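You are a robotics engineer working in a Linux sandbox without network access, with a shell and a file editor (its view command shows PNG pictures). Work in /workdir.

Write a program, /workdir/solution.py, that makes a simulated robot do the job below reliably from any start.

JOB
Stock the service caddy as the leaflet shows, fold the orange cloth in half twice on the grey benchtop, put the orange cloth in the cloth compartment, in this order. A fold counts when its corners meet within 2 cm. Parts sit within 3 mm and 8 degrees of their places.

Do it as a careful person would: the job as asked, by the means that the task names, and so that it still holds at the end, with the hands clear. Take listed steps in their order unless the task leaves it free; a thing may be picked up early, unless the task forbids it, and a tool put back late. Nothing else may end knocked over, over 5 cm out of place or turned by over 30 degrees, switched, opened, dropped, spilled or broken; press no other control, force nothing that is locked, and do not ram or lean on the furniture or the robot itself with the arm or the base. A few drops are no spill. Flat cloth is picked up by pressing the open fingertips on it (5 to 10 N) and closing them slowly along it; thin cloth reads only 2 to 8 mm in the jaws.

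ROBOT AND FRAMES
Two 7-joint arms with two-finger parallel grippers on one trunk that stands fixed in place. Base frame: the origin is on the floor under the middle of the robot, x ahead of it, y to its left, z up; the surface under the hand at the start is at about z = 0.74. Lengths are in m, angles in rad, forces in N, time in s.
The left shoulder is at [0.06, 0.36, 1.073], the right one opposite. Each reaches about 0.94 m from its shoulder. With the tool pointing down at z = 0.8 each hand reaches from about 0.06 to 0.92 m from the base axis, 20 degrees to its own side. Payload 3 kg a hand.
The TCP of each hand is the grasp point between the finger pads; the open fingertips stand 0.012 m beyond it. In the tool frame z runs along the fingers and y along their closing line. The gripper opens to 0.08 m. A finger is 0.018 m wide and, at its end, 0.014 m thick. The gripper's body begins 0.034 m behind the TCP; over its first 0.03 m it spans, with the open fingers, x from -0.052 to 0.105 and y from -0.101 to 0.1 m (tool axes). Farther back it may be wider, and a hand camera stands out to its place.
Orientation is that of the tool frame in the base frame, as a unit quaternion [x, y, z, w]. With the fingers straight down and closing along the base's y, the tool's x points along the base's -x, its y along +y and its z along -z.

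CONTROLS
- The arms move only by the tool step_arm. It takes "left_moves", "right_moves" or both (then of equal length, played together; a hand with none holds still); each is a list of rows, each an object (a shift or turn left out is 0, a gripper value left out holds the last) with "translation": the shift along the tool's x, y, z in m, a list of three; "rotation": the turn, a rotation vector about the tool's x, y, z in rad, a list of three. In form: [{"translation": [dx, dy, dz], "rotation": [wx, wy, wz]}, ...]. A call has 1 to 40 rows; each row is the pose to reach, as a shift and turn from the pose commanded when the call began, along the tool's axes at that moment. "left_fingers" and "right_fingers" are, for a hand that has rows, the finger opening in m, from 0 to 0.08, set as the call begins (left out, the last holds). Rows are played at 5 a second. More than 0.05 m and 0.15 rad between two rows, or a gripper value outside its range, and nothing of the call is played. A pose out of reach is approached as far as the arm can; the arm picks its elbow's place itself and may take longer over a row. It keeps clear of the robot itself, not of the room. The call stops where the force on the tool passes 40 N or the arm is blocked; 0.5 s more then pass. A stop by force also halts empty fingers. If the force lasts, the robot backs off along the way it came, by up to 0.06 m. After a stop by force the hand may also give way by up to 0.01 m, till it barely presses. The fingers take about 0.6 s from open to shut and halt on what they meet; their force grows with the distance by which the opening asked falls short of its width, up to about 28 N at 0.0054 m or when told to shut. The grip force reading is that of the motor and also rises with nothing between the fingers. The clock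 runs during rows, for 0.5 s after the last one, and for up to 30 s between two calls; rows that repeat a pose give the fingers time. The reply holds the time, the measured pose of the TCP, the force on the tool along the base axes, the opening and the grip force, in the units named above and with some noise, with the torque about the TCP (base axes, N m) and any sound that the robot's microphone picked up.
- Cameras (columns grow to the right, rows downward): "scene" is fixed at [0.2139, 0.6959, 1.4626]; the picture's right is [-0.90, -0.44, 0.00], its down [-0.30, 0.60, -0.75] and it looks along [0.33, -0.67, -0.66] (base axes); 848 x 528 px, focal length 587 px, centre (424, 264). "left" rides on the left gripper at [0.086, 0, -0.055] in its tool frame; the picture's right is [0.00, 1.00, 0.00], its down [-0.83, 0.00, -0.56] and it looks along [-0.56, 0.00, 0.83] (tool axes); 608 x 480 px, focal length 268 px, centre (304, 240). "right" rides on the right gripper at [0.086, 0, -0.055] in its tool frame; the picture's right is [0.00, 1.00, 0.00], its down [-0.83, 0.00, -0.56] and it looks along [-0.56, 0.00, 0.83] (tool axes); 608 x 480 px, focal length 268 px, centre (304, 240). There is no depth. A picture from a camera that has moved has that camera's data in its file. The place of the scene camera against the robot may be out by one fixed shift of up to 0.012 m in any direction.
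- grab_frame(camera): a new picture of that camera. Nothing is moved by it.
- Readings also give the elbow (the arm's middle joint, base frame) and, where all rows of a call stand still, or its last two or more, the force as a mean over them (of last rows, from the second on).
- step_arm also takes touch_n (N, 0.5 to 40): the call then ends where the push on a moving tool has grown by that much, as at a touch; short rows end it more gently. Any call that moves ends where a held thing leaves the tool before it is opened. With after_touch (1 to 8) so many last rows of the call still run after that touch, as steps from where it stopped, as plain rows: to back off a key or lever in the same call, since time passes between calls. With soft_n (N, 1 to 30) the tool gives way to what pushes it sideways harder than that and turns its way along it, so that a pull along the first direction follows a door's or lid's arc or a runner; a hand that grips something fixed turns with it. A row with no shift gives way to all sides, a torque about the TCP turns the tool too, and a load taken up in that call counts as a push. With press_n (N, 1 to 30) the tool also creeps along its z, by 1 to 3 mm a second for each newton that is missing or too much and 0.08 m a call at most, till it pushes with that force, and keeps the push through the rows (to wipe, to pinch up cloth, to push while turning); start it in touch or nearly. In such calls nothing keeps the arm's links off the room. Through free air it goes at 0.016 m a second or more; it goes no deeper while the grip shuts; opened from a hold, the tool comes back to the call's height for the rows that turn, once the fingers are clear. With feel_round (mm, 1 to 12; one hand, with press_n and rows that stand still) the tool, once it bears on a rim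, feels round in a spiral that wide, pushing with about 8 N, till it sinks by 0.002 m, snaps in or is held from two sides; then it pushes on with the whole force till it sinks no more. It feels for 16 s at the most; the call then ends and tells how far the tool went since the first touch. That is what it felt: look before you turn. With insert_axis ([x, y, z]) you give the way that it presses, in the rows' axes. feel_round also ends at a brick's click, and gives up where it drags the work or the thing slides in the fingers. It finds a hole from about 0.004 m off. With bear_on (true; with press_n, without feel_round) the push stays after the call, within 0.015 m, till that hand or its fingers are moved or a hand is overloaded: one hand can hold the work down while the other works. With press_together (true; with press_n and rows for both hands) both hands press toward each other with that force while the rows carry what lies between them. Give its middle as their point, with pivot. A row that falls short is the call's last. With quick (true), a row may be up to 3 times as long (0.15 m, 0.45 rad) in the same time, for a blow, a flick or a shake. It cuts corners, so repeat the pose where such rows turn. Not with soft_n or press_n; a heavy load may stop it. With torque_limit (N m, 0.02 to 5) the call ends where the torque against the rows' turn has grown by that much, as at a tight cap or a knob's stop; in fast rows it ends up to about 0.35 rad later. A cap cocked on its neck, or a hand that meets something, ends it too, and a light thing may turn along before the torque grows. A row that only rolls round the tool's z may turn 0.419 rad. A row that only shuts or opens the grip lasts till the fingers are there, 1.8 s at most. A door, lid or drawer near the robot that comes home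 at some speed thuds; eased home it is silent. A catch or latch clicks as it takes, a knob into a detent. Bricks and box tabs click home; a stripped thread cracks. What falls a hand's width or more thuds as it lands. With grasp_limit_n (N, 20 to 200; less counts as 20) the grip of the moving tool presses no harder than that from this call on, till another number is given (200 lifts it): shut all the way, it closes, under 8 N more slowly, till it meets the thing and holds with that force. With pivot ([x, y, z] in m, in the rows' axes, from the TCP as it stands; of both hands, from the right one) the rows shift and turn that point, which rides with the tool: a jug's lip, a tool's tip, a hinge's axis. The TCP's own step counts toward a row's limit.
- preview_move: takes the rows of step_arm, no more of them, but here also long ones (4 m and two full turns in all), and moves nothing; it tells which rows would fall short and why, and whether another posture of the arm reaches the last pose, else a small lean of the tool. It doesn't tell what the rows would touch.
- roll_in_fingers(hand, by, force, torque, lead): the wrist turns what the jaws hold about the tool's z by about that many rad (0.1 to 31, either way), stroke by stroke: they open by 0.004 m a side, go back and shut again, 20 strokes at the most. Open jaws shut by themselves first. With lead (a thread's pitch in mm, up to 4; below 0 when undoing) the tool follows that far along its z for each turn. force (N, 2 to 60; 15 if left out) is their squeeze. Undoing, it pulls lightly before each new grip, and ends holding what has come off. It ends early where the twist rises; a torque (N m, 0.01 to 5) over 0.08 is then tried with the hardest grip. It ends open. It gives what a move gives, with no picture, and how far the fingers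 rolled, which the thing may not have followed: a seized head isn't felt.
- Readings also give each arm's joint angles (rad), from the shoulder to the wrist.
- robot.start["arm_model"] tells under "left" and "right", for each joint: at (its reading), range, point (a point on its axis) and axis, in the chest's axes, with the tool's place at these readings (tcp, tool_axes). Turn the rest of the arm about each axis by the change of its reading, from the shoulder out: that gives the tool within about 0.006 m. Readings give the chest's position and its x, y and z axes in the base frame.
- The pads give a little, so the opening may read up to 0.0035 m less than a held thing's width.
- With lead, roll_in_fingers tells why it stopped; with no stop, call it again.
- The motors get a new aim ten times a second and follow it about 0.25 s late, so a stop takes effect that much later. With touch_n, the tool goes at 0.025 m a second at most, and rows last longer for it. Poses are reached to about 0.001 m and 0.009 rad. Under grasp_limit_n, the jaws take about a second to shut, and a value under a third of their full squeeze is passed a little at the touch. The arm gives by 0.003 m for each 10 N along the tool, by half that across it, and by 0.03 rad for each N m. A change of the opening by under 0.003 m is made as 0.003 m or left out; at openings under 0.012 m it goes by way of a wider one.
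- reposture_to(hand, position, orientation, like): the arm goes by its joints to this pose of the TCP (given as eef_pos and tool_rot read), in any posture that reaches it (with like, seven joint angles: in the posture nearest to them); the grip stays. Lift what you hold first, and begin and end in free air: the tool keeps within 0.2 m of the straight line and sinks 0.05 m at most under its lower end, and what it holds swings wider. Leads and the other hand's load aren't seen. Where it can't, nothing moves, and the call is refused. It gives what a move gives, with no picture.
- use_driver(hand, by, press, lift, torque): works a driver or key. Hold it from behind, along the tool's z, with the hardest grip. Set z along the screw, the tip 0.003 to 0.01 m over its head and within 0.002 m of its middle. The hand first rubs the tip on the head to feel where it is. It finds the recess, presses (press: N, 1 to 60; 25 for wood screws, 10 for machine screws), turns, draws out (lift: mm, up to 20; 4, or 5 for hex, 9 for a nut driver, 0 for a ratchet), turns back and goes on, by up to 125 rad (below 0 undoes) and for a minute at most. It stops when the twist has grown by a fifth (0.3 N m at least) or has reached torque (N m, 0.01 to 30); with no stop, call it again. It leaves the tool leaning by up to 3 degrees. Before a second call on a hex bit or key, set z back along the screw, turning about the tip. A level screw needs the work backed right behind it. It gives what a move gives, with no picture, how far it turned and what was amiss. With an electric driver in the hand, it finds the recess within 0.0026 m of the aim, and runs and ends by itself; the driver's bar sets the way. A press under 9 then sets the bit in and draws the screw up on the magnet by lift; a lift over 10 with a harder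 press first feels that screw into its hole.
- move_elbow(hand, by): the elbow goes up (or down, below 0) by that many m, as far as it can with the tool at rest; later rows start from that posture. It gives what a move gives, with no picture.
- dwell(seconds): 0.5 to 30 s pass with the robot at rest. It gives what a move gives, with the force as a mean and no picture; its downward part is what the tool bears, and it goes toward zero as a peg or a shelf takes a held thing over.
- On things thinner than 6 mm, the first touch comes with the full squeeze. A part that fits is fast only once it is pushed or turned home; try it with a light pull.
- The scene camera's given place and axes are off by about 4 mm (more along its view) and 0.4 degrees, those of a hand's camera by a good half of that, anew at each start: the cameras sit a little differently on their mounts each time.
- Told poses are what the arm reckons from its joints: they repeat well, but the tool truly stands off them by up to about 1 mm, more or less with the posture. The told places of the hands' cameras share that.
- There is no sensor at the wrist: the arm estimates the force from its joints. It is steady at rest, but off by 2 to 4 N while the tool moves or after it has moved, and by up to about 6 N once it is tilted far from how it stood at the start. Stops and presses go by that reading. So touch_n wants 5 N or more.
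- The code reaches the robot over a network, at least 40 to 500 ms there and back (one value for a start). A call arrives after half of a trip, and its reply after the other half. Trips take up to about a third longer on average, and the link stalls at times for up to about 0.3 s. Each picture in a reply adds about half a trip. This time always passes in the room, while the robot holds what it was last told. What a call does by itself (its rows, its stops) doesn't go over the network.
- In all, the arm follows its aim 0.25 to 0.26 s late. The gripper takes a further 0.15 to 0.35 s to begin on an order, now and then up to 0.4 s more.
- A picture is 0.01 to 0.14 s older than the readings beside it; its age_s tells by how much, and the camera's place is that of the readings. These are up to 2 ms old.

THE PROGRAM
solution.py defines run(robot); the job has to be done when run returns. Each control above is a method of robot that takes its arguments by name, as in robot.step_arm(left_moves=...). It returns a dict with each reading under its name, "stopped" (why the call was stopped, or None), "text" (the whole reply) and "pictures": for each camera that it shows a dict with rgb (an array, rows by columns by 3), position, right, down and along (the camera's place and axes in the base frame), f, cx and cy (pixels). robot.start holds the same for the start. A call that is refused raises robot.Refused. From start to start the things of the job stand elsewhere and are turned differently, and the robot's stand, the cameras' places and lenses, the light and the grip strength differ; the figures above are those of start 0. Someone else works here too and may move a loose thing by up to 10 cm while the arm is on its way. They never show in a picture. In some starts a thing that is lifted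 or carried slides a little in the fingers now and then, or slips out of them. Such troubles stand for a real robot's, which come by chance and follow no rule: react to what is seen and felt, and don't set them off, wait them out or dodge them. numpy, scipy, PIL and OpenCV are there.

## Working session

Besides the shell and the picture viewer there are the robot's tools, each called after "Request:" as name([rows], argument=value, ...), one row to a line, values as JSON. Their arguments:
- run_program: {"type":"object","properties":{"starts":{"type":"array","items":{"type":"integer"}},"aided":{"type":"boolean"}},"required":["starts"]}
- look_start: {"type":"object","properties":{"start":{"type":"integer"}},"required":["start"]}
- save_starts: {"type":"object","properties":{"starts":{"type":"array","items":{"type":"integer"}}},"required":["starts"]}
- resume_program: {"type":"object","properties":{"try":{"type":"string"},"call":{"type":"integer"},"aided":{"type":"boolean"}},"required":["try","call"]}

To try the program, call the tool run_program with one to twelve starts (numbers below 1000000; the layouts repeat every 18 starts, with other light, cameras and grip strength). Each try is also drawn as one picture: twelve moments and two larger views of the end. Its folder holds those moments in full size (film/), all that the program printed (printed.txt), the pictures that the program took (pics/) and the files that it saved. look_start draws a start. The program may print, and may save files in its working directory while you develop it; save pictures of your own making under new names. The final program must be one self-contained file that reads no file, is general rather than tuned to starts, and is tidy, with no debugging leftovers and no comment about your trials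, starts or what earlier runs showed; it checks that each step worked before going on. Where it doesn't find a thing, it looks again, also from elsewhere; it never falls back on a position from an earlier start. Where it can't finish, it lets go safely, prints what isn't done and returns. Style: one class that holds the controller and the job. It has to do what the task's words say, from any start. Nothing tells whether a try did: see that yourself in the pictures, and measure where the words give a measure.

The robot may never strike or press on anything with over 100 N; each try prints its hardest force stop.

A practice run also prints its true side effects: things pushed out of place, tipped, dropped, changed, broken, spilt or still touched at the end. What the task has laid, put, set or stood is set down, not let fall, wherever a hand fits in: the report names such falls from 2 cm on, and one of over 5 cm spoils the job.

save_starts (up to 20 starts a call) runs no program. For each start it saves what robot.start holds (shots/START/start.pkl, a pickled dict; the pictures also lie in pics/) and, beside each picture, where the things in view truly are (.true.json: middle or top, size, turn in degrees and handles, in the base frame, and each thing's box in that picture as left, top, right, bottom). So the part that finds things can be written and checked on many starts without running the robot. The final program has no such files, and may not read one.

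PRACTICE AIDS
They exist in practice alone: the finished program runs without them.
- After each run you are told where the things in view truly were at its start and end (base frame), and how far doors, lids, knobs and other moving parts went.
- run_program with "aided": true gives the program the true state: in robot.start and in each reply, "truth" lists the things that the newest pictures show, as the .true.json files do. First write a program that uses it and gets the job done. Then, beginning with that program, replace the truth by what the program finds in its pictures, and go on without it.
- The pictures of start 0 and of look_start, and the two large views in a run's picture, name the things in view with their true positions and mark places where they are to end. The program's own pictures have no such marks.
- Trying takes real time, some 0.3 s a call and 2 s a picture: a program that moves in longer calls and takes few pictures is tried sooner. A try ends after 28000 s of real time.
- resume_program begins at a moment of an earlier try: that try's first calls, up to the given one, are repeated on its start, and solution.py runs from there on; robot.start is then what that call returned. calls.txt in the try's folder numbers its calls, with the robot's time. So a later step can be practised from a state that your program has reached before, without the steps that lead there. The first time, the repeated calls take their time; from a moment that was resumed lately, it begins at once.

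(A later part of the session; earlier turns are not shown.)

```bash
cd /workdir; sed -n 1,76p src/c_see.py; grep -n -A12 "def view_from" src/e_parts.py; sed -n '/^def leaned/,/^def arm_shape/p' src/b_geom.py
```

```text
# ---------------------------------------------------------------- pictures

def project(camera, focal, points):
    local = (points - camera[:3, 3]) @ camera[:3, :3]
    return local[..., :2] / np.maximum(local[..., 2:], 0.01) * focal[0] + focal[1:]


def pixels(view, points):
    return project(view.camera, view.focal, np.asarray(points))


def ground(view, spots, z):
    """Where the lines of sight through these pixels meet the level z."""
    flat = (np.asarray(spots, float) - view.focal[1:]) / view.focal[0]
    rays = np.concatenate([flat, np.ones_like(flat[..., :1])], -1) @ view.camera[:3, :3].T
    return view.camera[:3, 3] + rays * (z - view.camera[2, 3]) / np.minimum(rays[..., 2:], -1e-3)


def sample(image, spots):
    """Image values at the given pixels; NaN outside the picture."""
    flat = np.ascontiguousarray(spots, np.float32).reshape(-1, 2)
    grid = np.resize(flat, (len(flat) // 1024 + 1, 1024, 2))
    values = cv2.remap(image, grid, None, cv2.INTER_LINEAR, borderValue=(np.nan,) * 4)
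    return values.reshape(-1, *image.shape[2:])[:len(flat)].reshape(spots.shape[:-1] + image.shape[2:])


def mean_seen(values, least=0.4):
    """The mean over the last axis without NaN; NaN where too few values are left."""
    seen = np.isfinite(values)
    mean = np.where(seen, values, 0).sum(-1) / np.maximum(seen.sum(-1), 1)
    return np.where(seen.sum(-1) > least * values.shape[-1], mean, np.nan)


def cover(view, points, margin=2):
    """A mask of the pixels that the convex hull of the points takes up."""
    mask = np.zeros(view.rgb.shape[:2], np.uint8)
    hull = cv2.convexHull(np.clip(pixels(view, points), -5000, 5000).round().astype(np.int32))
    cv2.fillConvexPoly(mask, hull, 1)
    cv2.polylines(mask, [hull], True, 1, 2 * margin + 1)
    return mask > 0


def without(view, bodies):
    """The view with the pixels blanked that these convex bodies hide."""
    rgb = view.rgb.copy()
    for points in bodies:
        rgb[cover(view, points)] = np.nan
    return Bag(**{**vars(view), "rgb": rgb, "maps": {}})


def ramp(values, low, high):
    return np.clip((values - low) / (high - low), 0, 1)


def likeness(view, colour):
    """For each pixel, from 0 to 1, how well it has the named colour."""
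    if colour not in view.maps:
        hue, saturation, value = cv2.split(cv2.cvtColor(np.nan_to_num(view.rgb), cv2.COLOR_RGB2HSV))
        if colour == "black":
            width = 2 * round(0.022 * view.focal[0] / max(0.1, view.camera[2, 3] - BENCH_HEIGHT - 0.03)) + 1
            around = cv2.morphologyEx(value, cv2.MORPH_CLOSE, np.ones((width, width))).clip(0.05, 1)
            darkest = cv2.erode(np.nan_to_num(view.rgb.max(2), nan=1), np.ones((width // 2, width // 2))) + 0.02
            fit = ramp(value / around, 0.78, 0.48) * ramp(value / darkest, 2.6, 1.6) * ramp(saturation * value, 0.14, 0.08)
        elif colour == "white":
            red, _, blue = cv2.split(np.nan_to_num(view.rgb) + 0.05)
            fit = ramp(red / blue, 1.025, 1.055) * ramp(saturation, 0.3, 0.15) * ramp(value, 0.4, 0.6)
        else:
            middle, tolerance, least = COLOURS[colour]
            fit = ramp(np.abs(wrap(hue, middle, 360) - middle), 1.25 * tolerance, 0.75 * tolerance)
            fit *= ramp(saturation, 0.75 * least, 1.25 * least) * ramp(value, 0.08, 0.16)
        view.maps[colour] = np.where(np.isnan(view.rgb[..., 0]), np.nan, fit).astype(np.float32)
    return view.maps[colour]


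90:    def view_from(self, hand, poses):
91-        """A picture from the first of these poses that the hand can take up; None if there is none."""
92-        pose = next((p for p in poses if self.clearance(hand, [p], 0.08) > 0.015), None)
93-        if pose is None:
94-            return None
95-        self.park(OTHER[hand])
96-        return self.look(hand) if self.travel(hand, pose, 0.08) else None
97-
98-    def scan(self, thorough=False):
99-        """Look over the bench for the parts that are not stocked yet, and for the cloth."""
100-        stands = [("left", -0.2, 0.0), ("left", -0.15, 0.27), ("left", 0.02, 0.36)]
101-        if thorough:
102-            stands += [("left", 0.15, 0.36), ("right", -0.03, 0.05), ("right", -0.12, -0.2), ("right", 0.1, -0.28)]
def leaned(pose, turn):
    """The pose, turned about its TCP by a rotation vector."""
    matrix = place(pose[:3], turn)[:3, :3] @ tool_place(pose)[:3, :3]
    yaw, pitch, roll = Rotation.from_matrix(matrix * [-1, 1, -1]).as_euler("ZYX")
    return pose_at(pose[:3], wrap(yaw, pose[3]), -pitch, roll)


def at_ease(hand, pose):
    """The pose, leaned no more than the arm needs far out or close to its shoulder."""
    outward = unit((pose[:3] - SHOULDER[hand]) * [1, 1, 0])
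    for lean in sorted(np.arange(-22, 23) * 0.05, key=abs):
        eased = leaned(pose, lean * np.cross(outward, UP))
        flange = backed(eased, 0.207)[:3] - SHOULDER[hand]
        if math.hypot(*flange[:2]) > 0.33 and arm_shape(hand, shifted(eased, 0.02 * outward))[0]:
            return eased
    return pose


def kept_apart(poses):
    """The hands' poses at ease, and leaned away from each other till there is room between them."""
    if len(poses) == 1:
        return {hand: at_ease(hand, pose) for hand, pose in poses.items()}
    axis = np.cross(UP, unit((poses["left"] - poses["right"])[:3]))
    for lean in np.arange(0, 0.75, 0.05):
        apart = {hand: at_ease(hand, leaned(pose, SIDE[hand] * lean * axis)) for hand, pose in poses.items()}
        if arms_gap(apart) > ELBOW_ROOM:
            break
    return apart


def arm_shape(hand, pose):
```

```bash
cd /workdir; wc -l src/*.py; cat dev/build.sh; cat src/f_cloth.py
```

```text
   103 src/a_head.py
   240 src/b_geom.py
   415 src/c_see.py
   281 src/d_ctrl.py
   482 src/e_parts.py
   499 src/f_cloth.py
    36 src/z_run.py
  2056 total
#!/bin/bash
cat /workdir/src/*.py > /workdir/dev/job.py
grep -v '^ *self\.log(' /workdir/dev/job.py > /workdir/dev/final.py

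    # ------------------------------------------------------------ handling the cloth

    def free_top(self):
        """The corners (near right, far left) of the benchtop between its edges, the leaflet and the caddy."""
        foot = carry(self.leaflet, lattice([0], [-LEAFLET_WIDTH / 2, LEAFLET_WIDTH / 2], [0]))[:, 0].mean()
        right = carry(self.caddy, rectangle(CADDY_SIZE))[:, 1].max()
        near, left, _ = carry(self.bench, [-BENCH_SIZE[0] / 2, BENCH_SIZE[1] / 2, 0])
        return np.array([near, right]), np.array([min(foot, near + 0.42), left])

    def over(self, spot, height=0.0):
        """The TCP's place when the fingertips are this high over a spot of the bench."""
        return np.r_[spot[:2], self.table + FINGERTIP + height]

    def aloof(self, poses):
        """Poses above these, from which the hands come to them and to which they withdraw."""
        aside = 0.08 * (len(poses) - 1)
        return kept_apart({hand: pose_at(self.over(pose[:2] + [0, SIDE[hand] * aside], 0.16), pose[3])
                           for hand, pose in poses.items()})

    def passable(self, stops, margin=0.005):
        """Whether the hands can go through these poses without coming near the room or each other."""
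        for a, b in zip(stops, stops[1:]):
            count = max(steps_between(a[hand], b[hand], 0.03, 0.25) for hand in a)
            tracks = {hand: np.linspace(a[hand], b[hand], count + 1)[1:] for hand in a}
            if any(self.clearance(hand, track, PINCH, "cloth", True) < margin for hand, track in tracks.items()):
                return False
            if len(a) > 1 and any(arms_gap(dict(zip(tracks, poses))) < 0.02 for poses in zip(*tracks.values())):
                return False
        return True

    def follow(self, stops, step=0.04, **options):
        """Take the hands through a list of poses by hand. True if they arrive."""
        return (self.move({hand: [stop[hand] for stop in stops] for hand in stops[0]}, step, **options)
                and all(self.near(hand, pose, 0.008) for hand, pose in stops[-1].items()))

    def outline(self, views, height=0.002):
        """The outline of the orange patch that the views show at a height over the bench; None if there is none."""
        parts = [carry(self.places[thing.name], thing.points) for thing in PARTS if thing.name in self.stocked]
        self.cloth_views = [without(view, parts) for view in views]
        low, high = self.free_top()
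        axes = [np.arange(a, b, 0.001) for a, b in zip(low - [0.02, 0.24], high + [0.1, 0.06])]
        spots = lattice(*axes, [self.table + height])
        shown = np.fmin.reduce([sample(likeness(view, "orange"), pixels(view, spots)) for view in self.cloth_views])
        return traced(shown.reshape(len(axes[0]), -1) > 0.5, spots[0, :2], 0.001)

    def unwind(self, hand):
        """Bring an arm whose shoulder has wound up back to the posture it began in."""
        first = np.array(self.robot.start[hand + "_joint angles"])
        for _ in range(2):
            joints = np.array(self.reading[hand + "_joint angles"])
            if (np.abs(joints - first)[:3] < (1.1, 0.6, 1.1)).all():
                return
            try:
                self.reading = self.robot.reposture_to(hand=hand, position=self.reading[hand + "_eef_pos"],
                                                       orientation=self.reading[hand + "_tool_rot"], like=first.tolist())
            except self.robot.Refused:
                self.raise_elbow(hand)
            self.log("unwound", hand, joints, self.reading[hand + "_joint angles"], self.pose(hand), self.reading["stopped"])

    def overview(self):
        """Pictures of the free benchtop from both hands."""
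        low, high = self.free_top()
        goals = {hand: viewing(np.r_[(low + high) / 2 + [0, SIDE[hand] * 0.16], self.table], 0.36, 0, -0.25) for hand in HANDS}
        risen = {hand: shifted(self.pose(hand), UP * max(0, self.table + 0.17 - self.pose(hand)[2])) for hand in HANDS}
        self.follow([risen, goals], grips={hand: PINCH for hand in HANDS})
        for hand in HANDS:
            if self.pose(hand)[2] > self.table + 0.2:
                self.unwind(hand)
        return [self.look(hand) for hand in HANDS]

    def see_compartment(self):
        """Look down on the caddy. Returns the outline of the cloth there; None if it is not there."""
        middle = carry(self.caddy, np.r_[COMPARTMENT_MIDDLE, 0])
        poses = [at_ease("right", viewing(middle, distance, 0, -0.45)) for distance in (0.26, 0.3, 0.35)]
        view = self.view_from("right", poses)
        if view is None:
            return None
        self.find_sockets(view)
        return self.outline([view], 0.012)

    def see_cloth(self):
        """The outline of the cloth, wherever it lies; None if it is not to be seen."""
        ring = self.outline(self.overview())
        return self.see_compartment() if ring is None else ring

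    def pinch_options(self, hand, spot, yaw):
        """The ways to pinch at a spot that the room allows, the best first: upright and with this yaw."""
        reach, found = spot - SHOULDER[hand][:2], []
        for turn, pitch in itertools.product(np.arange(-8, 8) * math.pi / 8, (0, 0.2, 0.4, 0.55, -0.2, -0.35)):
            pose = tool_pose(hand, tool_place(pose_at(self.over(spot), yaw + turn, pitch)))
            twist = SIDE[hand] * (pose[3] - 0.6 * heading(reach)) + 0.4
            tips = carry(tool_place(pose), np.vstack(fingers(PINCH, np.zeros((1, 3)))))
            if (abs(twist) < 1.9 and self.edge_distance(tips).min() > 0
                    and self.clearance(hand, [pose, shifted(pose, UP * 0.03)], PINCH, "cloth") > 0.008):
                cost = abs(wrap(turn, 0, math.pi)) + 2 * abs(pitch) + 0.3 * abs(twist) + 3 * np.linalg.norm(reach)
                found.append(Bag(hand=hand, pose=pose, cost=cost, balls=hand_balls(hand, pose)))
        return sorted(found, key=lambda option: option.cost)

    def pinch_poses(self, holds):
        """The best poses, by hand, to pinch the cloth at one or two spots; None if there are none."""
        choices = []
        for hands in itertools.permutations(HANDS, len(holds)):
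            if sum(SIDE[hand] * spot[1] for hand, (spot, _) in zip(hands, holds)) > -0.04 or len(holds) == 1:
                choices += itertools.product(*[self.pinch_options(hand, *hold) for hand, hold in zip(hands, holds)])
        choices = (choice for choice in sorted(choices, key=lambda options: sum(option.cost for option in options))
                   if len(choice) == 1 or gap_between(choice[0].balls, choice[1].balls) > ELBOW_ROOM)
        for choice in itertools.islice(choices, 8):
            poses = {option.hand: option.pose for option in choice}
            if self.passable([{hand: self.pose(hand) for hand in poses}, self.aloof(poses), lifted(poses, 0.03)]):
                return poses
        return None

    def pinch(self, poses):
        """Pinch the cloth up with these hands. If one of them misses it, all let go."""
        for hand in set(HANDS) - set(poses):
            self.park(hand)
        taken = self.follow([self.aloof(poses), lifted(poses, 0.03)], grips={hand: PINCH for hand in poses})
        for hand, pose in poses.items():
            taken = taken and (self.gather(hand, pose, PINCH) or self.gather(hand, pose, PINCH + 0.014))
        if not taken:
            self.release(list(poses))
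        return taken

    def holds_cloth(self, hand):
        return 0.0005 < self.opening(hand) < 0.015

    def gather(self, hand, pose, opening):
        """Press the open fingertips on the cloth and close them along it. True if they hold it well."""
        if abs(self.opening(hand) - opening) > 0.005:
            self.move({hand: [shifted(pose, UP * 0.03)]}, 0.015)
            self.grip({hand: opening}, 4)
        self.move({hand: [shifted(pose, UP * 0.003)]}, 0.005, touch_n=10)
        self.grip({hand: opening}, 3, press_n=CLOTH_PRESS)
        self.grip({hand: 0}, 2, press_n=CLOTH_PRESS)
        if self.reading["stopped"]:
            self.grip({hand: 0})
        return self.holds_cloth(hand) and self.opening(hand) > 0.001

    def release(self, hands, opening=PINCH):
        """Open the fingers, high enough for their tips to clear the bench, and withdraw them."""
        poses = {hand: self.pose(hand) for hand in hands}
        sunk = {hand: self.table + 0.002 - carry(tool_place(pose), np.vstack(fingers(opening, PAD)))[:, 2].min()
                for hand, pose in poses.items()}
        self.move({hand: [shifted(pose, UP * max(0, sunk[hand]))] * 4 for hand, pose in poses.items()},
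                  grips={hand: opening for hand in hands})
        low = max(pose[2] for pose in poses.values()) < self.table + 0.12
        self.follow([lifted(poses, 0.025), lifted(poses, 0.05)] + ([self.aloof(poses)] if low else []))

    def lead(self, stops, step=0.025):
        """Take the cloth through a list of poses by hand. True if all these hands arrive with it."""
        return self.follow(stops, step) and all(self.holds_cloth(hand) for hand in stops[0])

    def keep_hold(self):
        """After a mishap, hang the cloth high from the hand that holds it best. Returns that hand, or None."""
        holder = max(filter(self.holds_cloth, HANDS), key=self.opening, default=None)
        for hand in HANDS:
            if hand != holder and self.opening(hand) < 0.015:
                self.release([hand])
        if holder is not None:
            self.park(OTHER[holder])
            pose = self.pose(holder)
            high = at_ease(holder, pose_at(self.over(pose, 0.41), pose[3]))
            self.follow([{holder: shifted(pose, UP * min(0.1, high[2] - pose[2]))}, {holder: high}], 0.025)
        return holder

    def hang(self, hands, bulk, spot, length, yaw=None, slack=0.03):
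        """Peel the held cloth off the bench from over its bulk, till it hangs free over the spot."""
        start = {hand: self.pose(hand) for hand in hands}
        middle = np.mean([pose[:2] for pose in start.values()], axis=0)
        turn = wrap(math.pi / 2 - heading(start["left"] - start["right"])) if len(hands) > 1 else 0.0
        bulk = np.clip(bulk, *[corner + inset for corner, inset in zip(self.free_top(), (0.1, -0.1))])
        course = np.array([np.r_[middle, 0.02, 0], np.r_[(middle + bulk) / 2, 0.3 * length, 0.2],
                           np.r_[(middle + 3 * bulk) / 4, 0.6 * length, 0.5],
                           np.r_[(bulk + spot) / 2, 0.9 * length, 0.8], np.r_[spot, length, 1]])
        stops = [lifted(start, 0.02)]
        for x, y, height, share in subdivided(course, 3):
            poses = {}
            for hand, pose in start.items():
                goal = SIDE[hand] * np.clip(SIDE[hand] * (pose[3] + turn), -2.0, 0.9) if yaw is None else yaw
                offset = carry(place((x, y, 0), share * turn), np.r_[(pose[:2] - middle) * (1 - slack * share), 0])
                poses[hand] = pose_at(self.over(offset, height), pose[3] + share * (goal - pose[3]),
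                                      *pose[4:] * max(0, 1 - 3 * share))
            stops.append(kept_apart(poses))
        return self.lead(stops + stops[-1:] * 6)

    def trail(self, hand, start, way, course):
        """Take the cloth by one hand from a spot this way through a course of (distance, height), and let it go."""
        yaw = -SIDE[hand] * 0.6
        laid = self.lead([{hand: at_ease(hand, pose_at(self.over(start + distance * np.array(way), height), yaw))}
                          for distance, height in course], 0.02)
        self.release([hand])
        return laid

    def take_cloth(self, plans):
        """Pinch the cloth as the first of these plans that the room allows has it. Returns that plan, or None."""
        for plan in plans:
            poses = self.pinch_poses(plan.holds)
            if poses is not None:
                plan.hands = list(poses)
                self.log("PLAN", plan)
                return plan if self.pinch(poses) else None
        return None

    def tip_plans(self, ring, way=(0, 0), inset=0.023):
        """Single spots to pinch: first the tips that are sharp, stick out and lie this way."""
        def merit(tip):
            out = ring[tip[0]] - ring.mean(0)
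            return 3 * np.linalg.norm(out) + 5 * out @ way - 0.5 * max(0.0, tip[1] - 1.6) + 0.1 * self.chance.normal()

        indices = [index for index, _ in sorted(tips_of(ring), key=merit, reverse=True)] + list(range(0, len(ring), 30))
        return [Bag(kind="tip", holds=[tip_hold(ring, index, inset)]) for index in indices]

    def shift_cloth(self):
        """Lift the cloth off whatever it may hide, and heap it up on the freest spot of the bench."""
        ring = self.see_cloth()
        plan = None if ring is None else self.take_cloth(self.tip_plans(ring))
        if plan is None:
            return False
        (hand,), bulk, (low, high) = plan.hands, ring.mean(0), self.free_top()
        spots = block(np.r_[low + 0.13, self.table + 0.02], np.r_[high - [0.1, 0.13], self.table + 0.02], 0.01)
        spot = spots[np.argmax(np.minimum(self.room(spots), np.linalg.norm(spots[:, :2] - bulk, axis=1) - 0.09))]
        if self.hang([hand], bulk, bulk, 0.395, -SIDE[hand] * 0.6) or self.keep_hold():
            start = self.pose(hand)[:2]
            self.trail(hand, start, spot[:2] - start, ((0, 0.45), (1, 0.45), (1, 0.25), (1, 0.05)))
        self.mishap, self.refuted = True, []
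        return True

    # ------------------------------------------------------------ opening the cloth

    def opening_plans(self, ring, done):
        """The ways to get on with the cloth after the steps done, the best first.

        Hung from a tip, the cloth trails a corner. Hung taut between two hands and combed, it
        trails a corner or a whole hem. Once it lies flat from a hem to its middle, it can be folded.
        """
        last, plans = done[-1], []
        openness = signed_area(ring) / CLOTH_SIDE**2
        if last in ("stocking", "mishap") and openness < 0.45:
            return self.tip_plans(ring, self.chance.normal(size=2))
        if last in ("second fold", "stowing"):
            return self.tip_plans(ring, (-1, -1), 0.045)
        hem, (low, high) = near_hem(ring), self.free_top()
        flat = min(0.235, high[0] - low[0] - 0.08) - 0.025 * max(0, done[-3:].count("hem") - 1)
        holds = middle_holds(ring, hem, flat) if hem.neat and openness > 0.6 else None
        if holds is not None:
            plans.append(Bag(kind="middle", hem=hem, holds=holds))
        if hem.whole and last not in HANDS and done[-3:] != ["hem"] * 3:
            holds = hem_holds(hem, 0.034 if openness < 0.55 else HEM_INSET)
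            inward = hem.along * max(0, 0.014 - self.edge_distance(np.r_[holds[0][0], 0]))
            plans.append(Bag(kind="hem", hem=hem, holds=[(holds[0][0] + inward, holds[0][1]), holds[1]]))
        patience = 2 if openness < 0.5 else 5
        if any(step not in ("pair", "hem") for step in done[-patience:]) and done[-3:] != ["hem"] * 3:
            plans += [Bag(kind="pair", holds=[tip_hold(ring, index) for index in pair])
                      for pair in tip_pairs(ring, (0, SIDE[last] / 10) if last in HANDS else (-1, 0))[:8]]
        return plans + self.tip_plans(ring)

    def hanging_spot(self, hand):
        """Where the cloth hangs from this hand before it is drawn across the bench."""
        low, high = self.free_top()
        return np.array([max(0.42, low[0] + 0.15), high[1] - 0.04 if hand == "left" else low[1] + 0.05])

    def draw_out(self, hand):
        """Lay the cloth that hangs from one hand across the bench: its lowest corner trails."""
        return self.trail(hand, self.hanging_spot(hand), (0, -SIDE[hand]), ((0, 0.395),) + DRAW_OUT)

    def abreast(self, middle, width, course):
        """Poses for the hands side by side, through a course of (distance from the near edge, height)."""
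        edge = self.free_top()[0][0]
        yaws = {hand: self.pose(hand)[3] for hand in HANDS}
        return [kept_apart({hand: pose_at(self.over((edge + distance, middle + SIDE[hand] * width / 2), height), yaws[hand])
                            for hand in HANDS}) for distance, height in course]

    def lay_out(self, bulk, widest):
        """Hang the cloth taut between the hands, comb it over the bench's near edge and lay it down."""
        low, high = self.free_top()
        middle = np.clip(0, low[1] + 0.28, high[1] - 0.24)
        if not self.hang(HANDS, bulk, np.array([low[0] + HANGING[0], middle]), HANGING[1]):
            return False
        taut = not self.follow(self.abreast(middle, widest, [HANGING]), 0.005, touch_n=7)
        width = self.pose("left")[1] - self.pose("right")[1] - 0.01 * taut
        self.log("#s%.0f" % (1e3 * width))
        if not all(self.holds_cloth(hand) for hand in HANDS):
            return False
        for end in np.arange(0.3, 0.15, -0.01):
            level = end - 0.08 if width > CLOTH_SIDE + 0.02 else np.clip(end, 0.2, 0.22)
            laying = self.abreast(middle, width, ((level, 0.12), (min(level + 0.05, end), 0.06), (end, 0.008)))
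            if self.passable(laying, 0.015):
                break
        if not self.lead(self.abreast(middle, width, (HANGING,) + COMB) + laying):
            return False
        self.release(HANDS)
        return True

    def open_cloth(self, ring, done):
        """Work the cloth open by one step, or fold it if it lies flat. Returns the name of that step."""
        plan, bulk = self.take_cloth(self.opening_plans(ring, done)), ring.mean(0)
        if plan is None:
            return "mishap"
        spots, hand = np.array([spot for spot, _ in plan.holds]), plan.hands[0]
        if plan.kind == "middle":
            return "first fold" if self.fold_once(spots.mean(0)) else "mishap"
        if plan.kind == "tip":
            hung = self.hang([hand], bulk, self.hanging_spot(hand), 0.395, -SIDE[hand] * 0.6)
            return hand if hung and self.draw_out(hand) else "mishap"
        widest = math.dist(*spots) + CLOTH_SIDE - plan.hem.width if plan.kind == "hem" else 0.38
        return plan.kind if self.lay_out(bulk, widest) else "mishap"

    # ------------------------------------------------------------ folding and stowing the cloth

    def fold_once(self, bulk):
        """Lift the cloth by its middle, comb its halves together and lay them down by the bench's left edge."""
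        low, high = self.free_top()
        middle = high[1] + JUT - CLOTH_SIDE / 2
        if not (self.hang(HANDS, bulk, np.array([low[0] + COMB_DOUBLED[0][0], middle]), COMB_DOUBLED[0][1], slack=0.01)
                and self.lead(self.abreast(middle, CLOTH_SIDE - 2 * HEM_INSET - 0.004, COMB_DOUBLED), 0.02)):
            return False
        self.release(HANDS)
        return True

    def crosswise(self, start, way, course):
        """Poses for the left hand's fingertips from a spot this way through a course of (distance, height, roll)."""
        return [{"left": backed(pose_at(np.r_[start + distance * way, self.table + height], heading(square_to(way)), 0, roll),
                                FINGERTIP)} for distance, height, roll in course]

    def clamp(self, corners, share=0.5):
        """Clamp all layers of the folded cloth where it stands over the bench's left edge, with the left hand level.

        share is how far along its left side. Returns the spot of the bench's edge, the way into the cloth
        and the length that is clamped; None if it fails.
        """
        end, way = corners[0] + share * (corners[1] - corners[0]), unit(corners[2] - corners[1])
        jut = -self.edge_distance(np.r_[end, 0])
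        self.log("#jut %.0f" % (1e3 * jut))
        if not 0.002 < jut - CLAMP_GAP < 0.034:
            return None
        edge, level = end + jut * way, -math.pi / 2
        approach = self.crosswise(edge, way, ((-0.1, 0.22, -0.8), (-0.065, 0.032, level), (-0.045, 0, level)))
        self.park("right")
        if self.follow(approach, grips={"left": 0.07}):
            for gap in (CLAMP_GAP, CLAMP_GAP + 0.003):
                if not self.follow(self.crosswise(edge, way, [(-gap, 0, level)] * 2), 0.01, touch_n=12):
                    break
                self.grip({"left": 0})
                self.log("#w%.1f" % (1e3 * self.opening("left")))
                if self.holds_cloth("left") and not self.reading["stopped"]:
                    return Bag(end=end, edge=edge, way=way, leaf=jut - gap)
                self.grip({"left": 0.07})
        self.follow(approach[::-1])
        return None

    def clamped_length(self, view):
        """How far the cloth reaches in between the left hand's fingers, as the view shows it beside them."""
        spots = carry(self.tool("left"), lattice([-0.02, -0.016, 0.016, 0.02], [0], FINGERTIP - np.arange(0.0005, 0.04, 0.001)))
        return 0.04 * np.mean(sample(likeness(view, "orange"), pixels(view, spots)) > 0.5)

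    def fold_again(self, corners):
        """Draw the oblong's left half off the bench and turn it over onto the right half. True if it was let go there."""
        hold = self.clamp(corners, 0.58)
        if hold is None or not self.lead(self.crosswise(hold.edge, hold.way, DRAG), 0.015):
            return False
        watching = viewing(np.r_[hold.edge + 0.02 * hold.way, self.table], 0.29, math.pi / 2, 0.2)
        self.travel("right", at_ease("right", watching), 0.08)
        distance, height, roll = DRAG[-1]
        missing = 0.025
        for _ in range(4):
            distance -= missing
            if not self.lead(self.crosswise(hold.edge, hold.way, [(distance, height, roll)] * 2), 0.01):
                return False
            view = self.look("right")
            ring = self.outline([view])
            if ring is None:
                return False
            near, far = [corner_of(ring, (x, -1)).tip for x in (-0.7, 0.7)]
            missing = min(0.03, self.edge_distance(np.r_[(near + far) / 2, 0]) + JUT - HALF - 0.002)
            self.log("#j%.0f L%.0f" % (1e3 * (JUT - missing), 1e3 * self.clamped_length(view)))
            if missing < 0.005:
                break
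        self.park("right")
        way = square_to(unit(near - far))
        target = near + math.dist(hold.end, corners[1]) * square_to(way) - self.clamped_length(view) * way
        if not self.lead(self.crosswise(hold.edge, hold.way, [(-0.03, 0.125, -0.4)]) + self.crosswise(target, way, TURN_OVER), 0.02):
            return False
        self.grip({"left": 0.05}, 4)
        pose = self.pose("left")
        self.move({"left": [backed(pose, 0.03), shifted(backed(pose, 0.05), UP * 0.08)]}, 0.02)
        return True

    def hand_over(self, hold):
        """Hang the clamped square from the left hand, and take it by its side with the right. True if that holds it."""
        low, high = self.free_top()
        top = pose_at((max(0.42, low[0] + 0.13), min(0.03, high[1] - 0.2), self.table + 0.27), -math.pi / 2, 0.15)
        if not self.lead(self.crosswise(hold.edge, hold.way, PEEL) + [{"left": top}] * 2, 0.02):
            return False
        side = carry(tool_place(top), [CLAMP_DEPTH - HALF / 2, 0, FINGERTIP - hold.leaf + HALF / 2])
        taking = backed(pose_at(side, math.pi / 2, math.pi / 2 - top[4]), FINGERTIP)
        before = pose_at(backed(taking, 0.1)[:3] + [0, -0.05, 0.03], math.pi / 2, 0.6)
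        if not (self.follow([{"right": before}, {"right": backed(taking, 0.07)}], grips={"right": 0.08})
                and self.follow([{"right": taking}] * 2, 0.015)):
            return False
        self.grip({"right": 0})
        self.log("#w%.1f" % (1e3 * self.opening("right")))
        if not self.holds_cloth("right"):
            return False
        self.grip({"left": 0.05}, 4)
        self.follow([{"left": shifted(top, UP * 0.04)}, {"left": shifted(top, [0, 0.2, 0.08])}])
        return self.lead([{"right": pose_at(taking[:3], math.pi / 2)}] * 3)

    def stow(self, corners):
        """Trail the square over the caddy's wall into the compartment. True if it was let go there."""
        self.see_compartment()
        hold = self.clamp(corners)
        if hold is None or not self.hand_over(hold):
            return False
        poses = [pose_at(self.over(carry(self.caddy, np.r_[np.add(COMPARTMENT_MIDDLE, (0, distance)), 0]), height),
                         heading(self.caddy[:2, 0]), 0, roll) for distance, height, roll in STOW]
        if not self.lead([{"right": at_ease("right", pose)} for pose in poses], 0.02):
            return False
        self.release(["right"], 0.03)
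        return True

    def pat(self, tip, inward):
        """Press down the loose corner of the square with the shut right hand."""
        above, behind, on, sunk = [at_ease("right", pose_at(self.over(tip + inset * inward, height), 0.6))
                                   for inset, height in ((0.03, 0.07), (0.028, 0.028), (0.018, 0.016), (0.018, 0.002))]
        self.park("left")
        if self.travel("right", above, 0.0):
            self.move({"right": [behind, on]}, 0.01)
            self.move({"right": [sunk]}, 0.004, touch_n=6)
            self.grip({"right": 0}, 3, press_n=5)
            self.move({"right": [shifted(on, UP * 0.05)]}, 0.01)
        self.grip({"right": PINCH}, 3)

    def smoothed(self, see, corner):
        """The outline that see() gives once the square's loose corner has been patted down."""
        ring = see()
        square = None if ring is None else oblong_of(ring, HALF)
        if square is None:
            return ring
        self.pat(square.corners[corner], (square.corners[corner - 2] - square.corners[corner]) / HALF)
        return see()

    def folded_once(self, ring, lenience):
        """The corners of the cloth if it lies smooth and its halves meet; else None."""
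        oblong = oblong_of(ring, CLOTH_SIDE)
        if oblong is None:
            return None
        rough = roughness(self.cloth_views[0], oblong.corners, self.table + 0.003, np.array([0.037, 0.012, 0.012, 0.012]))
        faults = np.abs(np.r_[oblong.excess[::2] / 0.007, oblong.lack[2] / 0.009, oblong.slant / 0.0065, rough / 0.065])
        self.log("#q", faults.round(1).tolist())
        return oblong.corners if faults.max() < lenience else None

    def folded_twice(self, ring, corner, lenience, droop=0.0):
        """The corners of the cloth if it lies as a neat square, with its own corners at this one; else None.

        droop is how much shorter it may look for hanging over the bench's left edge.
        """
        square = None if ring is None else oblong_of(ring, HALF)
        if square is None:
            return None
        rough = roughness(self.cloth_views[0], square.corners, self.table + 0.006, np.full(4, 0.012))
        excess = square.excess - np.clip(square.excess, [0, -droop, 0, -droop], 0)
        faults = np.abs(np.r_[excess / 0.011, square.lack[corner] / 0.01, rough / 0.17])
        self.log("#q", faults.round(1).tolist())
        return square.corners if faults.max() < lenience else None

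    def stowed(self, lenience):
        """Whether a look from above shows the cloth as a neat square inside its compartment."""
        ring = self.smoothed(self.see_compartment, 1)
        if self.folded_twice(ring, 1, lenience) is None:
            return False
        local = carry(np.linalg.inv(self.caddy), np.c_[ring, np.full(len(ring), self.table)])
        return np.abs(local[:, :2] - COMPARTMENT_MIDDLE).max() < COMPARTMENT_SIZE / 2 + 0.002

    def pack_cloth(self, done=None):
        """Fold the cloth twice and stow it. Where a step has not come out right, the folding begins anew."""
        bench, share = refine(self.overview(), self.bench, bench_outline, (0.003, 0.003, 0, 0, 0, 0.005), (4, 2, 1.5), True)
        if share > 0.5:
            self.bench = bench
        done = done or ["stocking"]
        for _ in range(150):
            ring = self.smoothed(self.see_cloth, 2) if done[-1] == "second fold" else self.see_cloth()
            if ring is None:
                raise RuntimeError("the cloth is not to be seen")
            lenience = 1 + 0.08 * max(0, done.count(done[-1]) - 2)
            oblong = self.folded_once(ring, lenience) if done[-1] == "first fold" else None
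            square = self.folded_twice(ring, 2, lenience, 0.014) if done[-1] == "second fold" else None
            if oblong is not None:
                done.append("second fold" if self.fold_again(oblong) else "mishap")
            elif square is not None:
                done.append("stowing")
                if self.stow(square) and self.stowed(lenience):
                    return
            else:
                done.append(self.open_cloth(ring, done))
            holder = self.keep_hold()
            if holder is not None:
                done.append(holder if self.draw_out(holder) else "mishap")
        raise RuntimeError("the cloth could not be folded and stowed")
```

```bash
cd /workdir; cat src/a_head.py src/z_run.py; cat dev/full.py
```

```text
"""Stock the service caddy, fold the orange cloth twice and lay it into the cloth compartment.

A tool pose is (x, y, z, yaw, pitch, roll) in the base frame. With all angles 0 the fingers
point down and close along y, and the hand camera is on the robot's side. A positive pitch
leans the fingertips away from the camera. The place of a thing is a 4 x 4 matrix.
"""
import contextlib
import itertools
import math
import re
from types import SimpleNamespace as Bag

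import cv2
import numpy as np
from scipy.ndimage import gaussian_filter1d, minimum_filter1d
from scipy.optimize import least_squares
from scipy.spatial.distance import cdist
from scipy.spatial.transform import Rotation

HANDS = ("left", "right")
OTHER = {"left": "right", "right": "left"}
SIDE = {"left": 1.0, "right": -1.0}
SHOULDER = {"left": np.array([0.06, 0.36, 1.073]), "right": np.array([0.06, -0.36, 1.073])}
UP = np.array([0.0, 0.0, 1.0])
FINGERTIP = 0.012
ELBOW_ROOM = 0.03  # the least gap between the two arms
RIGHTING = 0.44  # the pitch at which a fallen part is taken, so that a quarter turn stands it up

BENCH_HEIGHT = 0.74
BENCH_SIZE = (0.58, 0.835)
WALL = 0.303  # from the middle of the bench
LEAFLET_WIDTH, LEAFLET_DEPTH = 0.42, 0.193
LEAFLET_FOOT, LEAFLET_TOP = (0.0, 0.003), (0.153, 0.265)  # (depth, height) of the sheet's edges
CADDY_SIZE = (0.316, 0.2, 0.024)
CADDY_FLOOR, SOCKET_RIM, SOCKET_WALL = 0.004, 0.0205, 0.0036
COMPARTMENT_MIDDLE, COMPARTMENT_SIZE = (-0.059, 0.0), 0.19
CLOTH_SIDE = 0.291
HALF = 0.144  # its width when it is folded
HEM_INSET = 0.013  # how far from its edges the cloth is pinched
PINCH = 0.04  # the opening with which the fingertips are set on it
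CLOTH_PRESS = 6.5
JUT = 0.024  # how far the folded cloth is to stand over the bench's left edge, to be clamped there
CLAMP_GAP = 0.0065  # between that edge and the fingertips that clamp it
CLAMP_DEPTH = 0.024  # how deep the hanging square is clamped
# The fingertips' courses as (distance, height), some with the hand's lean as a third number.
DRAW_OUT = ((0.055, 0.36), (0.13, 0.32), (0.3, 0.17), (0.43, 0.03), (0.46, 0.006))  # from where a tip hangs
HANGING = (0.15, 0.32)  # this and the next two from the bench's near edge
COMB = ((-0.025, 0.32), (-0.025, 0.23), (0.01, 0.185), (0.05, 0.14), (0.1, 0.12))
COMB_DOUBLED = ((0.1, 0.18), (-0.025, 0.18), (-0.025, 0.1), (0, 0.08), (0.04, 0.06), (0.1, 0.05), (0.16, 0.04),
                (0.19, 0.025), (0.2, 0.008))
DRAG = ((-0.012, 0.03, -1.3), (-0.04, 0.075, -0.9), (-0.07, 0.1, -0.6))  # this and the next from its left edge
PEEL = ((-0.004, 0.03, -1.3), (0.016, 0.07, -0.8), (0.056, 0.12, -0.3), (0.076, 0.17, 0))
TURN_OVER = ((-0.11, 0.115, -0.1), (-0.06, 0.07, 0.1), (-0.03, 0.04, 0.2), (-0.01, 0.022, 0.3),
             (-0.01, 0.022, 0.3))  # from the place where the clamped end is to lie
STOW = ((0.26, 0.16, 0), (0.24, 0.1, 0.1), (0.15, 0.07, 0.2), (0.03, 0.055, 0.3), (-0.02, 0.04, 0.3),
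        (-0.041, 0.02, 0.3), (-0.04, 0.014, 0.22))  # from the middle of the compartment

LID = 0.010  # tubes and pots have a darker lid; boxes have their label in the upper half
LABEL_FREE = 0.55  # the share of a part's picture that its label leaves to its colour at the least
# Hue (degrees), its tolerance and the least saturation, with the benchtop taken as grey.
COLOURS = {
    "red": (2, 9, 0.40), "brown": (20, 8, 0.28), "orange": (35, 12, 0.42), "yellow": (46.5, 6, 0.45),
    "green": (138, 30, 0.22), "blue": (220, 18, 0.35), "purple": (265, 18, 0.26),
}


def solid(colour, size, bottom, top, bevel=0.0007):
    """An upright prism with blunt edges: a cylinder for one size (diameter), a box for two."""
    def ring(inset):
        if len(size) == 1:
            turn = np.linspace(0, 2 * math.pi, 24, endpoint=False)
            return np.c_[np.cos(turn), np.sin(turn)] * (size[0] / 2 - inset)
        return np.array([[1, 1], [-1, 1], [-1, -1], [1, -1]]) * (np.array(size) / 2 - inset - bevel / 2)

    levels = ((bevel, bottom), (0, bottom + bevel), (0, top - bevel), (bevel, top))
    points = np.vstack([np.c_[ring(inset), np.full(len(ring(0)), z)] for inset, z in levels])
    return Bag(colour=colour, round=len(size) == 1, size=np.resize(size, 2), ring=ring(0),
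               bottom=bottom, top=top, points=points)


def part(name, socket, hold, *solids):
    """A part, its socket's place in the caddy and the height at which it is held."""
    body, key = solids[0], next(s for s in solids if s.colour != "white")
    return Bag(name=name, socket=socket, hold=hold, solids=solids, body=body, key=key, round=body.round,
               bottle=body.round and len(solids) > 1, size=body.size,
               height=solids[-1].top, points=np.vstack([s.points for s in solids]))


# The leaflet's steps, in their order.
PARTS = (
    part("white cleaner bottle", (0.128, 0.0702), 0.050,
         solid("white", [0.028], 0, 0.0613), solid("red", [0.0156], 0.0613, 0.072)),
    part("black battery pack", (0.128, 0.0234), 0.048,
         solid("black", [0.016, 0.030], 0, 0.056), solid("white", [0.007, 0.011], 0.056, 0.0593)),
    part("green screw tube", (0.128, -0.0234), 0.046, solid("green", [0.0218], 0, 0.058)),
    part("brown oil bottle", (0.128, -0.0702), 0.043,
         solid("brown", [0.025], 0, 0.0495), solid("white", [0.0124], 0.0495, 0.060)),
    part("yellow grease pot", (0.066, 0.0702), 0.036, solid("yellow", [0.0309], 0, 0.040)),
    part("purple fuse box", (0.066, 0.0234), 0.037, solid("purple", [0.018, 0.024], 0, 0.040)),
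    part("blue servo tester", (0.066, -0.0234), 0.041,
         solid("blue", [0.017, 0.032], 0, 0.046), solid("black", [0.0097], 0.046, 0.0544)),
    part("red horn box", (0.066, -0.0702), 0.037, solid("red", [0.024, 0.028], 0, 0.042)),
)

    # ------------------------------------------------------------ the job

    def put_down(self, hand):
        """Lower what the hand holds onto the free benchtop, and let go of it."""
        low, high = self.free_top()
        pose = self.pose(hand)
        above = pose_at(np.r_[np.clip(pose[:2], low + 0.08, high - 0.12), max(pose[2], self.table + 0.17)], *pose[3:])
        self.move({hand: [np.r_[pose[:2], above[2:]], above]}, 0.02)
        self.move({hand: [np.r_[self.over(above, 0.004), above[3:]]]}, 0.005, touch_n=8)
        self.grip({hand: min(0.08, self.opening(hand) + 0.02)})
        self.held[hand] = None
        self.move({hand: [above]}, 0.02)

    def run(self):
        undone = [f"stock the {thing.name}" for thing in PARTS] + ["fold the cloth twice and put it in its compartment"]
        try:
            self.survey()
            self.scan()
            for thing in PARTS:
                self.stock(thing)
                undone.pop(0)
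            self.pack_cloth()
            print("The caddy is stocked and the folded cloth lies in its compartment.")
        except Exception as reason:
            print(f"Stopped: {reason}. Not done: {'; '.join(undone)}.")
        if self.bench is not None:
            for hand in HANDS:
                if self.still_held(hand) or self.holds_cloth(hand):
                    self.put_down(hand)
            for hand in HANDS:
                self.park(hand)


def run(robot):
    CaddyJob(robot).run()
from cl import *
QC=('folded_once','folded_twice','find_sockets','lead','pinch_poses','take_cloth','tip_plans','opening_plans','overview','unwind','holds_cloth','abreast','crosswise','hanging_spot','see_compartment')
def OC(job): return np.array(job.spy.truth['orange cloth']['own_corners'])
def rel(job):
    o=OC(job); o=o[np.argsort(o[:,2])]; return str(((o-o[0])[1:]*1000).round().astype(int).tolist()).replace(' ','')+' d%.0f/%.0f'%(1e3*cdist(o[:,:2],o[:,:2]).max(),1e3*cdist(o,o).max())
def pairs(job):
    o=OC(job); best=min((((0,1),(2,3)),((0,3),(1,2))),key=lambda ps:sum(math.dist(o[a],o[b]) for a,b in ps))
    ps=sorted(best,key=lambda p:-o[p[0],1]); out=[]
    for p in ps:
        a,b=sorted(p,key=lambda i:o[i,2]); out.append(((o[b]-o[a])*1000).round().astype(int).tolist())
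    return str(out).replace(' ','')
def closeup(job,hand,c,yaws,tag):
    for yaw in yaws:
        p=next((p for p in [at_ease(hand,viewing(np.r_[c[:2],.742],d,yaw,pt)) for d,pt in ((.15,-.1),(.15,.15),(.18,.2),(.22,.2))] if job.clearance(hand,[p],.08,'cloth')>.015),None)
        if p is None or not job.follow([{hand:shifted(p,UP*.04)},{hand:p}],grips={hand:.08}): continue
        v=job.look(hand); u,w=pixels(v,np.r_[c[:2],.742]).astype(int); job.log('CLOSE',tag,hand,yaw)
        im=np.clip(np.nan_to_num(v.rgb)*170,0,255).astype(np.uint8)[:,:,::-1].copy()
        for q in OC(job): cv2.circle(im,tuple(pixels(v,q).round().astype(int).tolist()),0,(255,0,0),-1)
        im=np.pad(im,((100,100),(100,100),(0,0)))[w+40:w+160,u+20:u+180]
        cv2.imwrite(f'cloth/{tag}{job.spy.n:04d}.jpg',cv2.resize(im[::-1,::-1],None,fx=3,fy=3,interpolation=cv2.INTER_CUBIC))
def fig(o): return 'none' if o is None else 'e%s l%s c%s'%tuple(','.join('%.0f'%(1e3*x) for x in v) for v in (o.excess,o.lack,o.crookedness))
def instrument(job):
    job.fig=fig
    def pic(hand,tag='s'):
        v=job.robot.grab_frame(camera=hand)['pictures'][hand]['rgb']; cv2.imwrite(f'cloth/{tag}{job.spy.n:04d}.jpg',v[::-1,::-1,::-1])
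        T=job.spy.truth.get('orange cloth'); T and job.log('pic',job.pose(hand),T['corners'],T['own_corners'])
    job.spy.pic=pic; last={'m':None}; see=job.see_cloth
    def wrap_(name):
        m=getattr(job,name)
        def g(*a,**k):
            if name=='pat' and 'orange cloth' in job.spy.truth: job.log('#pre',rel(job).split()[-1])
            r=m(*a,**k); last['m']=(name,r or name=='pat')
            if name=='stowed' and 'orange cloth' in job.spy.truth:
                T=job.spy.truth['orange cloth']; c=carry(np.linalg.inv(job.caddy),np.array(T['corners']))[:,:2]-COMPARTMENT_MIDDLE
                ring=job.outline(job.cloth_views,.012); job.log('#STOWED',r,rel(job),fig(None if ring is None else oblong_of(ring,HALF)),'out %.0f'%(1e3*(np.abs(c).max()-.095))); job.log('corners',c.round(3).tolist())
                mid=carry(job.caddy,np.r_[COMPARTMENT_MIDDLE,0])
                for yaw,pt in ((math.pi/2,.45),(.5,.35)):
                    v=job.view_from('right',[at_ease('right',viewing(mid,d,yaw,pt)) for d in (.24,.28,.33)]); job.log('OBLIQUE',yaw,v is not None)
            return r
        setattr(job,name,g)
    for n in ('open_cloth','fold_again','stow','stowed','pat'): wrap_(n)
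    def see2(*a,**k):
        ring=see(*a,**k)
        if last['m'] and last['m'][1] and job.T and ring is not None:
            n=last['m'][0]
            if n=='open_cloth' and last['m'][1]=='first fold': job.log('#F1',pairs(job),fig(oblong_of(ring,CLOTH_SIDE))); os.rename(f'cloth/{job.spy.n:04d}.png',f'cloth/a{job.spy.n:04d}.png')
            if n=='pat' or n=='fold_again' and oblong_of(ring,HALF) is None: job.log('#F2',rel(job),fig(oblong_of(ring,HALF))); os.rename(f'cloth/{job.spy.n:04d}.png',f'cloth/b{job.spy.n:04d}.png')
        last['m']=None
        return ring
    job.see_cloth=see2
def start_no(): return int(re.findall(r'start(\d+)',os.getcwd())[0])
def full(robot,cap,repeat=False,**tune):
    pass
    job=make(robot,quiet=QC); watch(job); instrument(job); job.spy.cap=cap
    def go():
        job.survey(); job.scan()
        for t in PARTS: job.stock(t)
        job.log('STOCKED',tune)
        job.pack_cloth()
        while repeat: job.pack_cloth()
    guard(job,go)
def again(robot,run,cap=1e9,**tune):
    pass
    job=restore(robot,run,QC); instrument(job); job.spy.cap=job.spy.t+cap; job.log('STOCKED'); guard(job,job.pack_cloth)
def whole(robot,cap):
    job=make(robot,quiet=QC+('smoothed',)); watch(job); instrument(job); job.spy.cap=cap
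    pack=job.pack_cloth
    def g(): job.log('STOCKED'); pack()
    job.pack_cloth=g
    guard(job,job.run)
def lax(job,k1,k2):
    a,b=job.folded_once,job.folded_twice
    job.folded_once=lambda r,l:a(r,l*k1)
    job.folded_twice=lambda r,c,l,*x:b(r,c,l*k2,*x)
def stepwise(job,name='fold_once',every=1):
    """log the true corners after each stop of the leads inside one method"""
    m=getattr(job,name); lead=job.lead
    def g(*a,**k):
        def l(stops,step=.025):
            if stops[-1] is stops[-2]: return lead(stops,step)
            ok=True
            for s in stops:
                ok=lead([s],step); h=list(s)[0]; job.log('@',(1e3*(job.pose(h)[:3]-[job.free_top()[0][0],0,.752])).round().astype(int).tolist(),(1e3*(OC(job)-[job.free_top()[0][0],0,.741])).round().astype(int).tolist())
            return ok
        job.lead=l; r=m(*a,**k); job.lead=lead; return r
    setattr(job,name,g)
def nostow(job):
    def g(*a): raise StopIteration
    job.stow=g
def trace(job,name,pics=None,stop=False):
    """log the true corners after each move inside one method"""
    m=getattr(job,name); move=job.move; grip=job.grip
    def note(h):
        job.log('@',(1e3*(job.pose(h)[:3]-[0,0,.741])).round().astype(int).tolist(),job.pose(h)[3:].round(2).tolist(),round(job.opening(h)*1e3,1),np.round(job.reading[h+'_joint angles'],1).tolist(),(1e3*(OC(job)-[0,0,.741])).round().astype(int).tolist())
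    def mv(ways,*a,**k):
        h=list(ways)[0]; L=ways[h]; n=TUNE.n if len(L)>8 else len(L)
        for i in range(0,len(L),n):
            r=move({x:w[i:i+n] for x,w in ways.items()},*a,**k); note(h)
            if not r: break
        return r
    def gr(w,*a,**k):
        grip(w,*a,**k); note(list(w)[0]); pics and job.spy.pic(pics)
    def g(*a,**k):
        job.move=mv; job.grip=gr; r=m(*a,**k); job.move=move; job.grip=grip
        if stop: raise StopIteration
        return r
    setattr(job,name,g)
```

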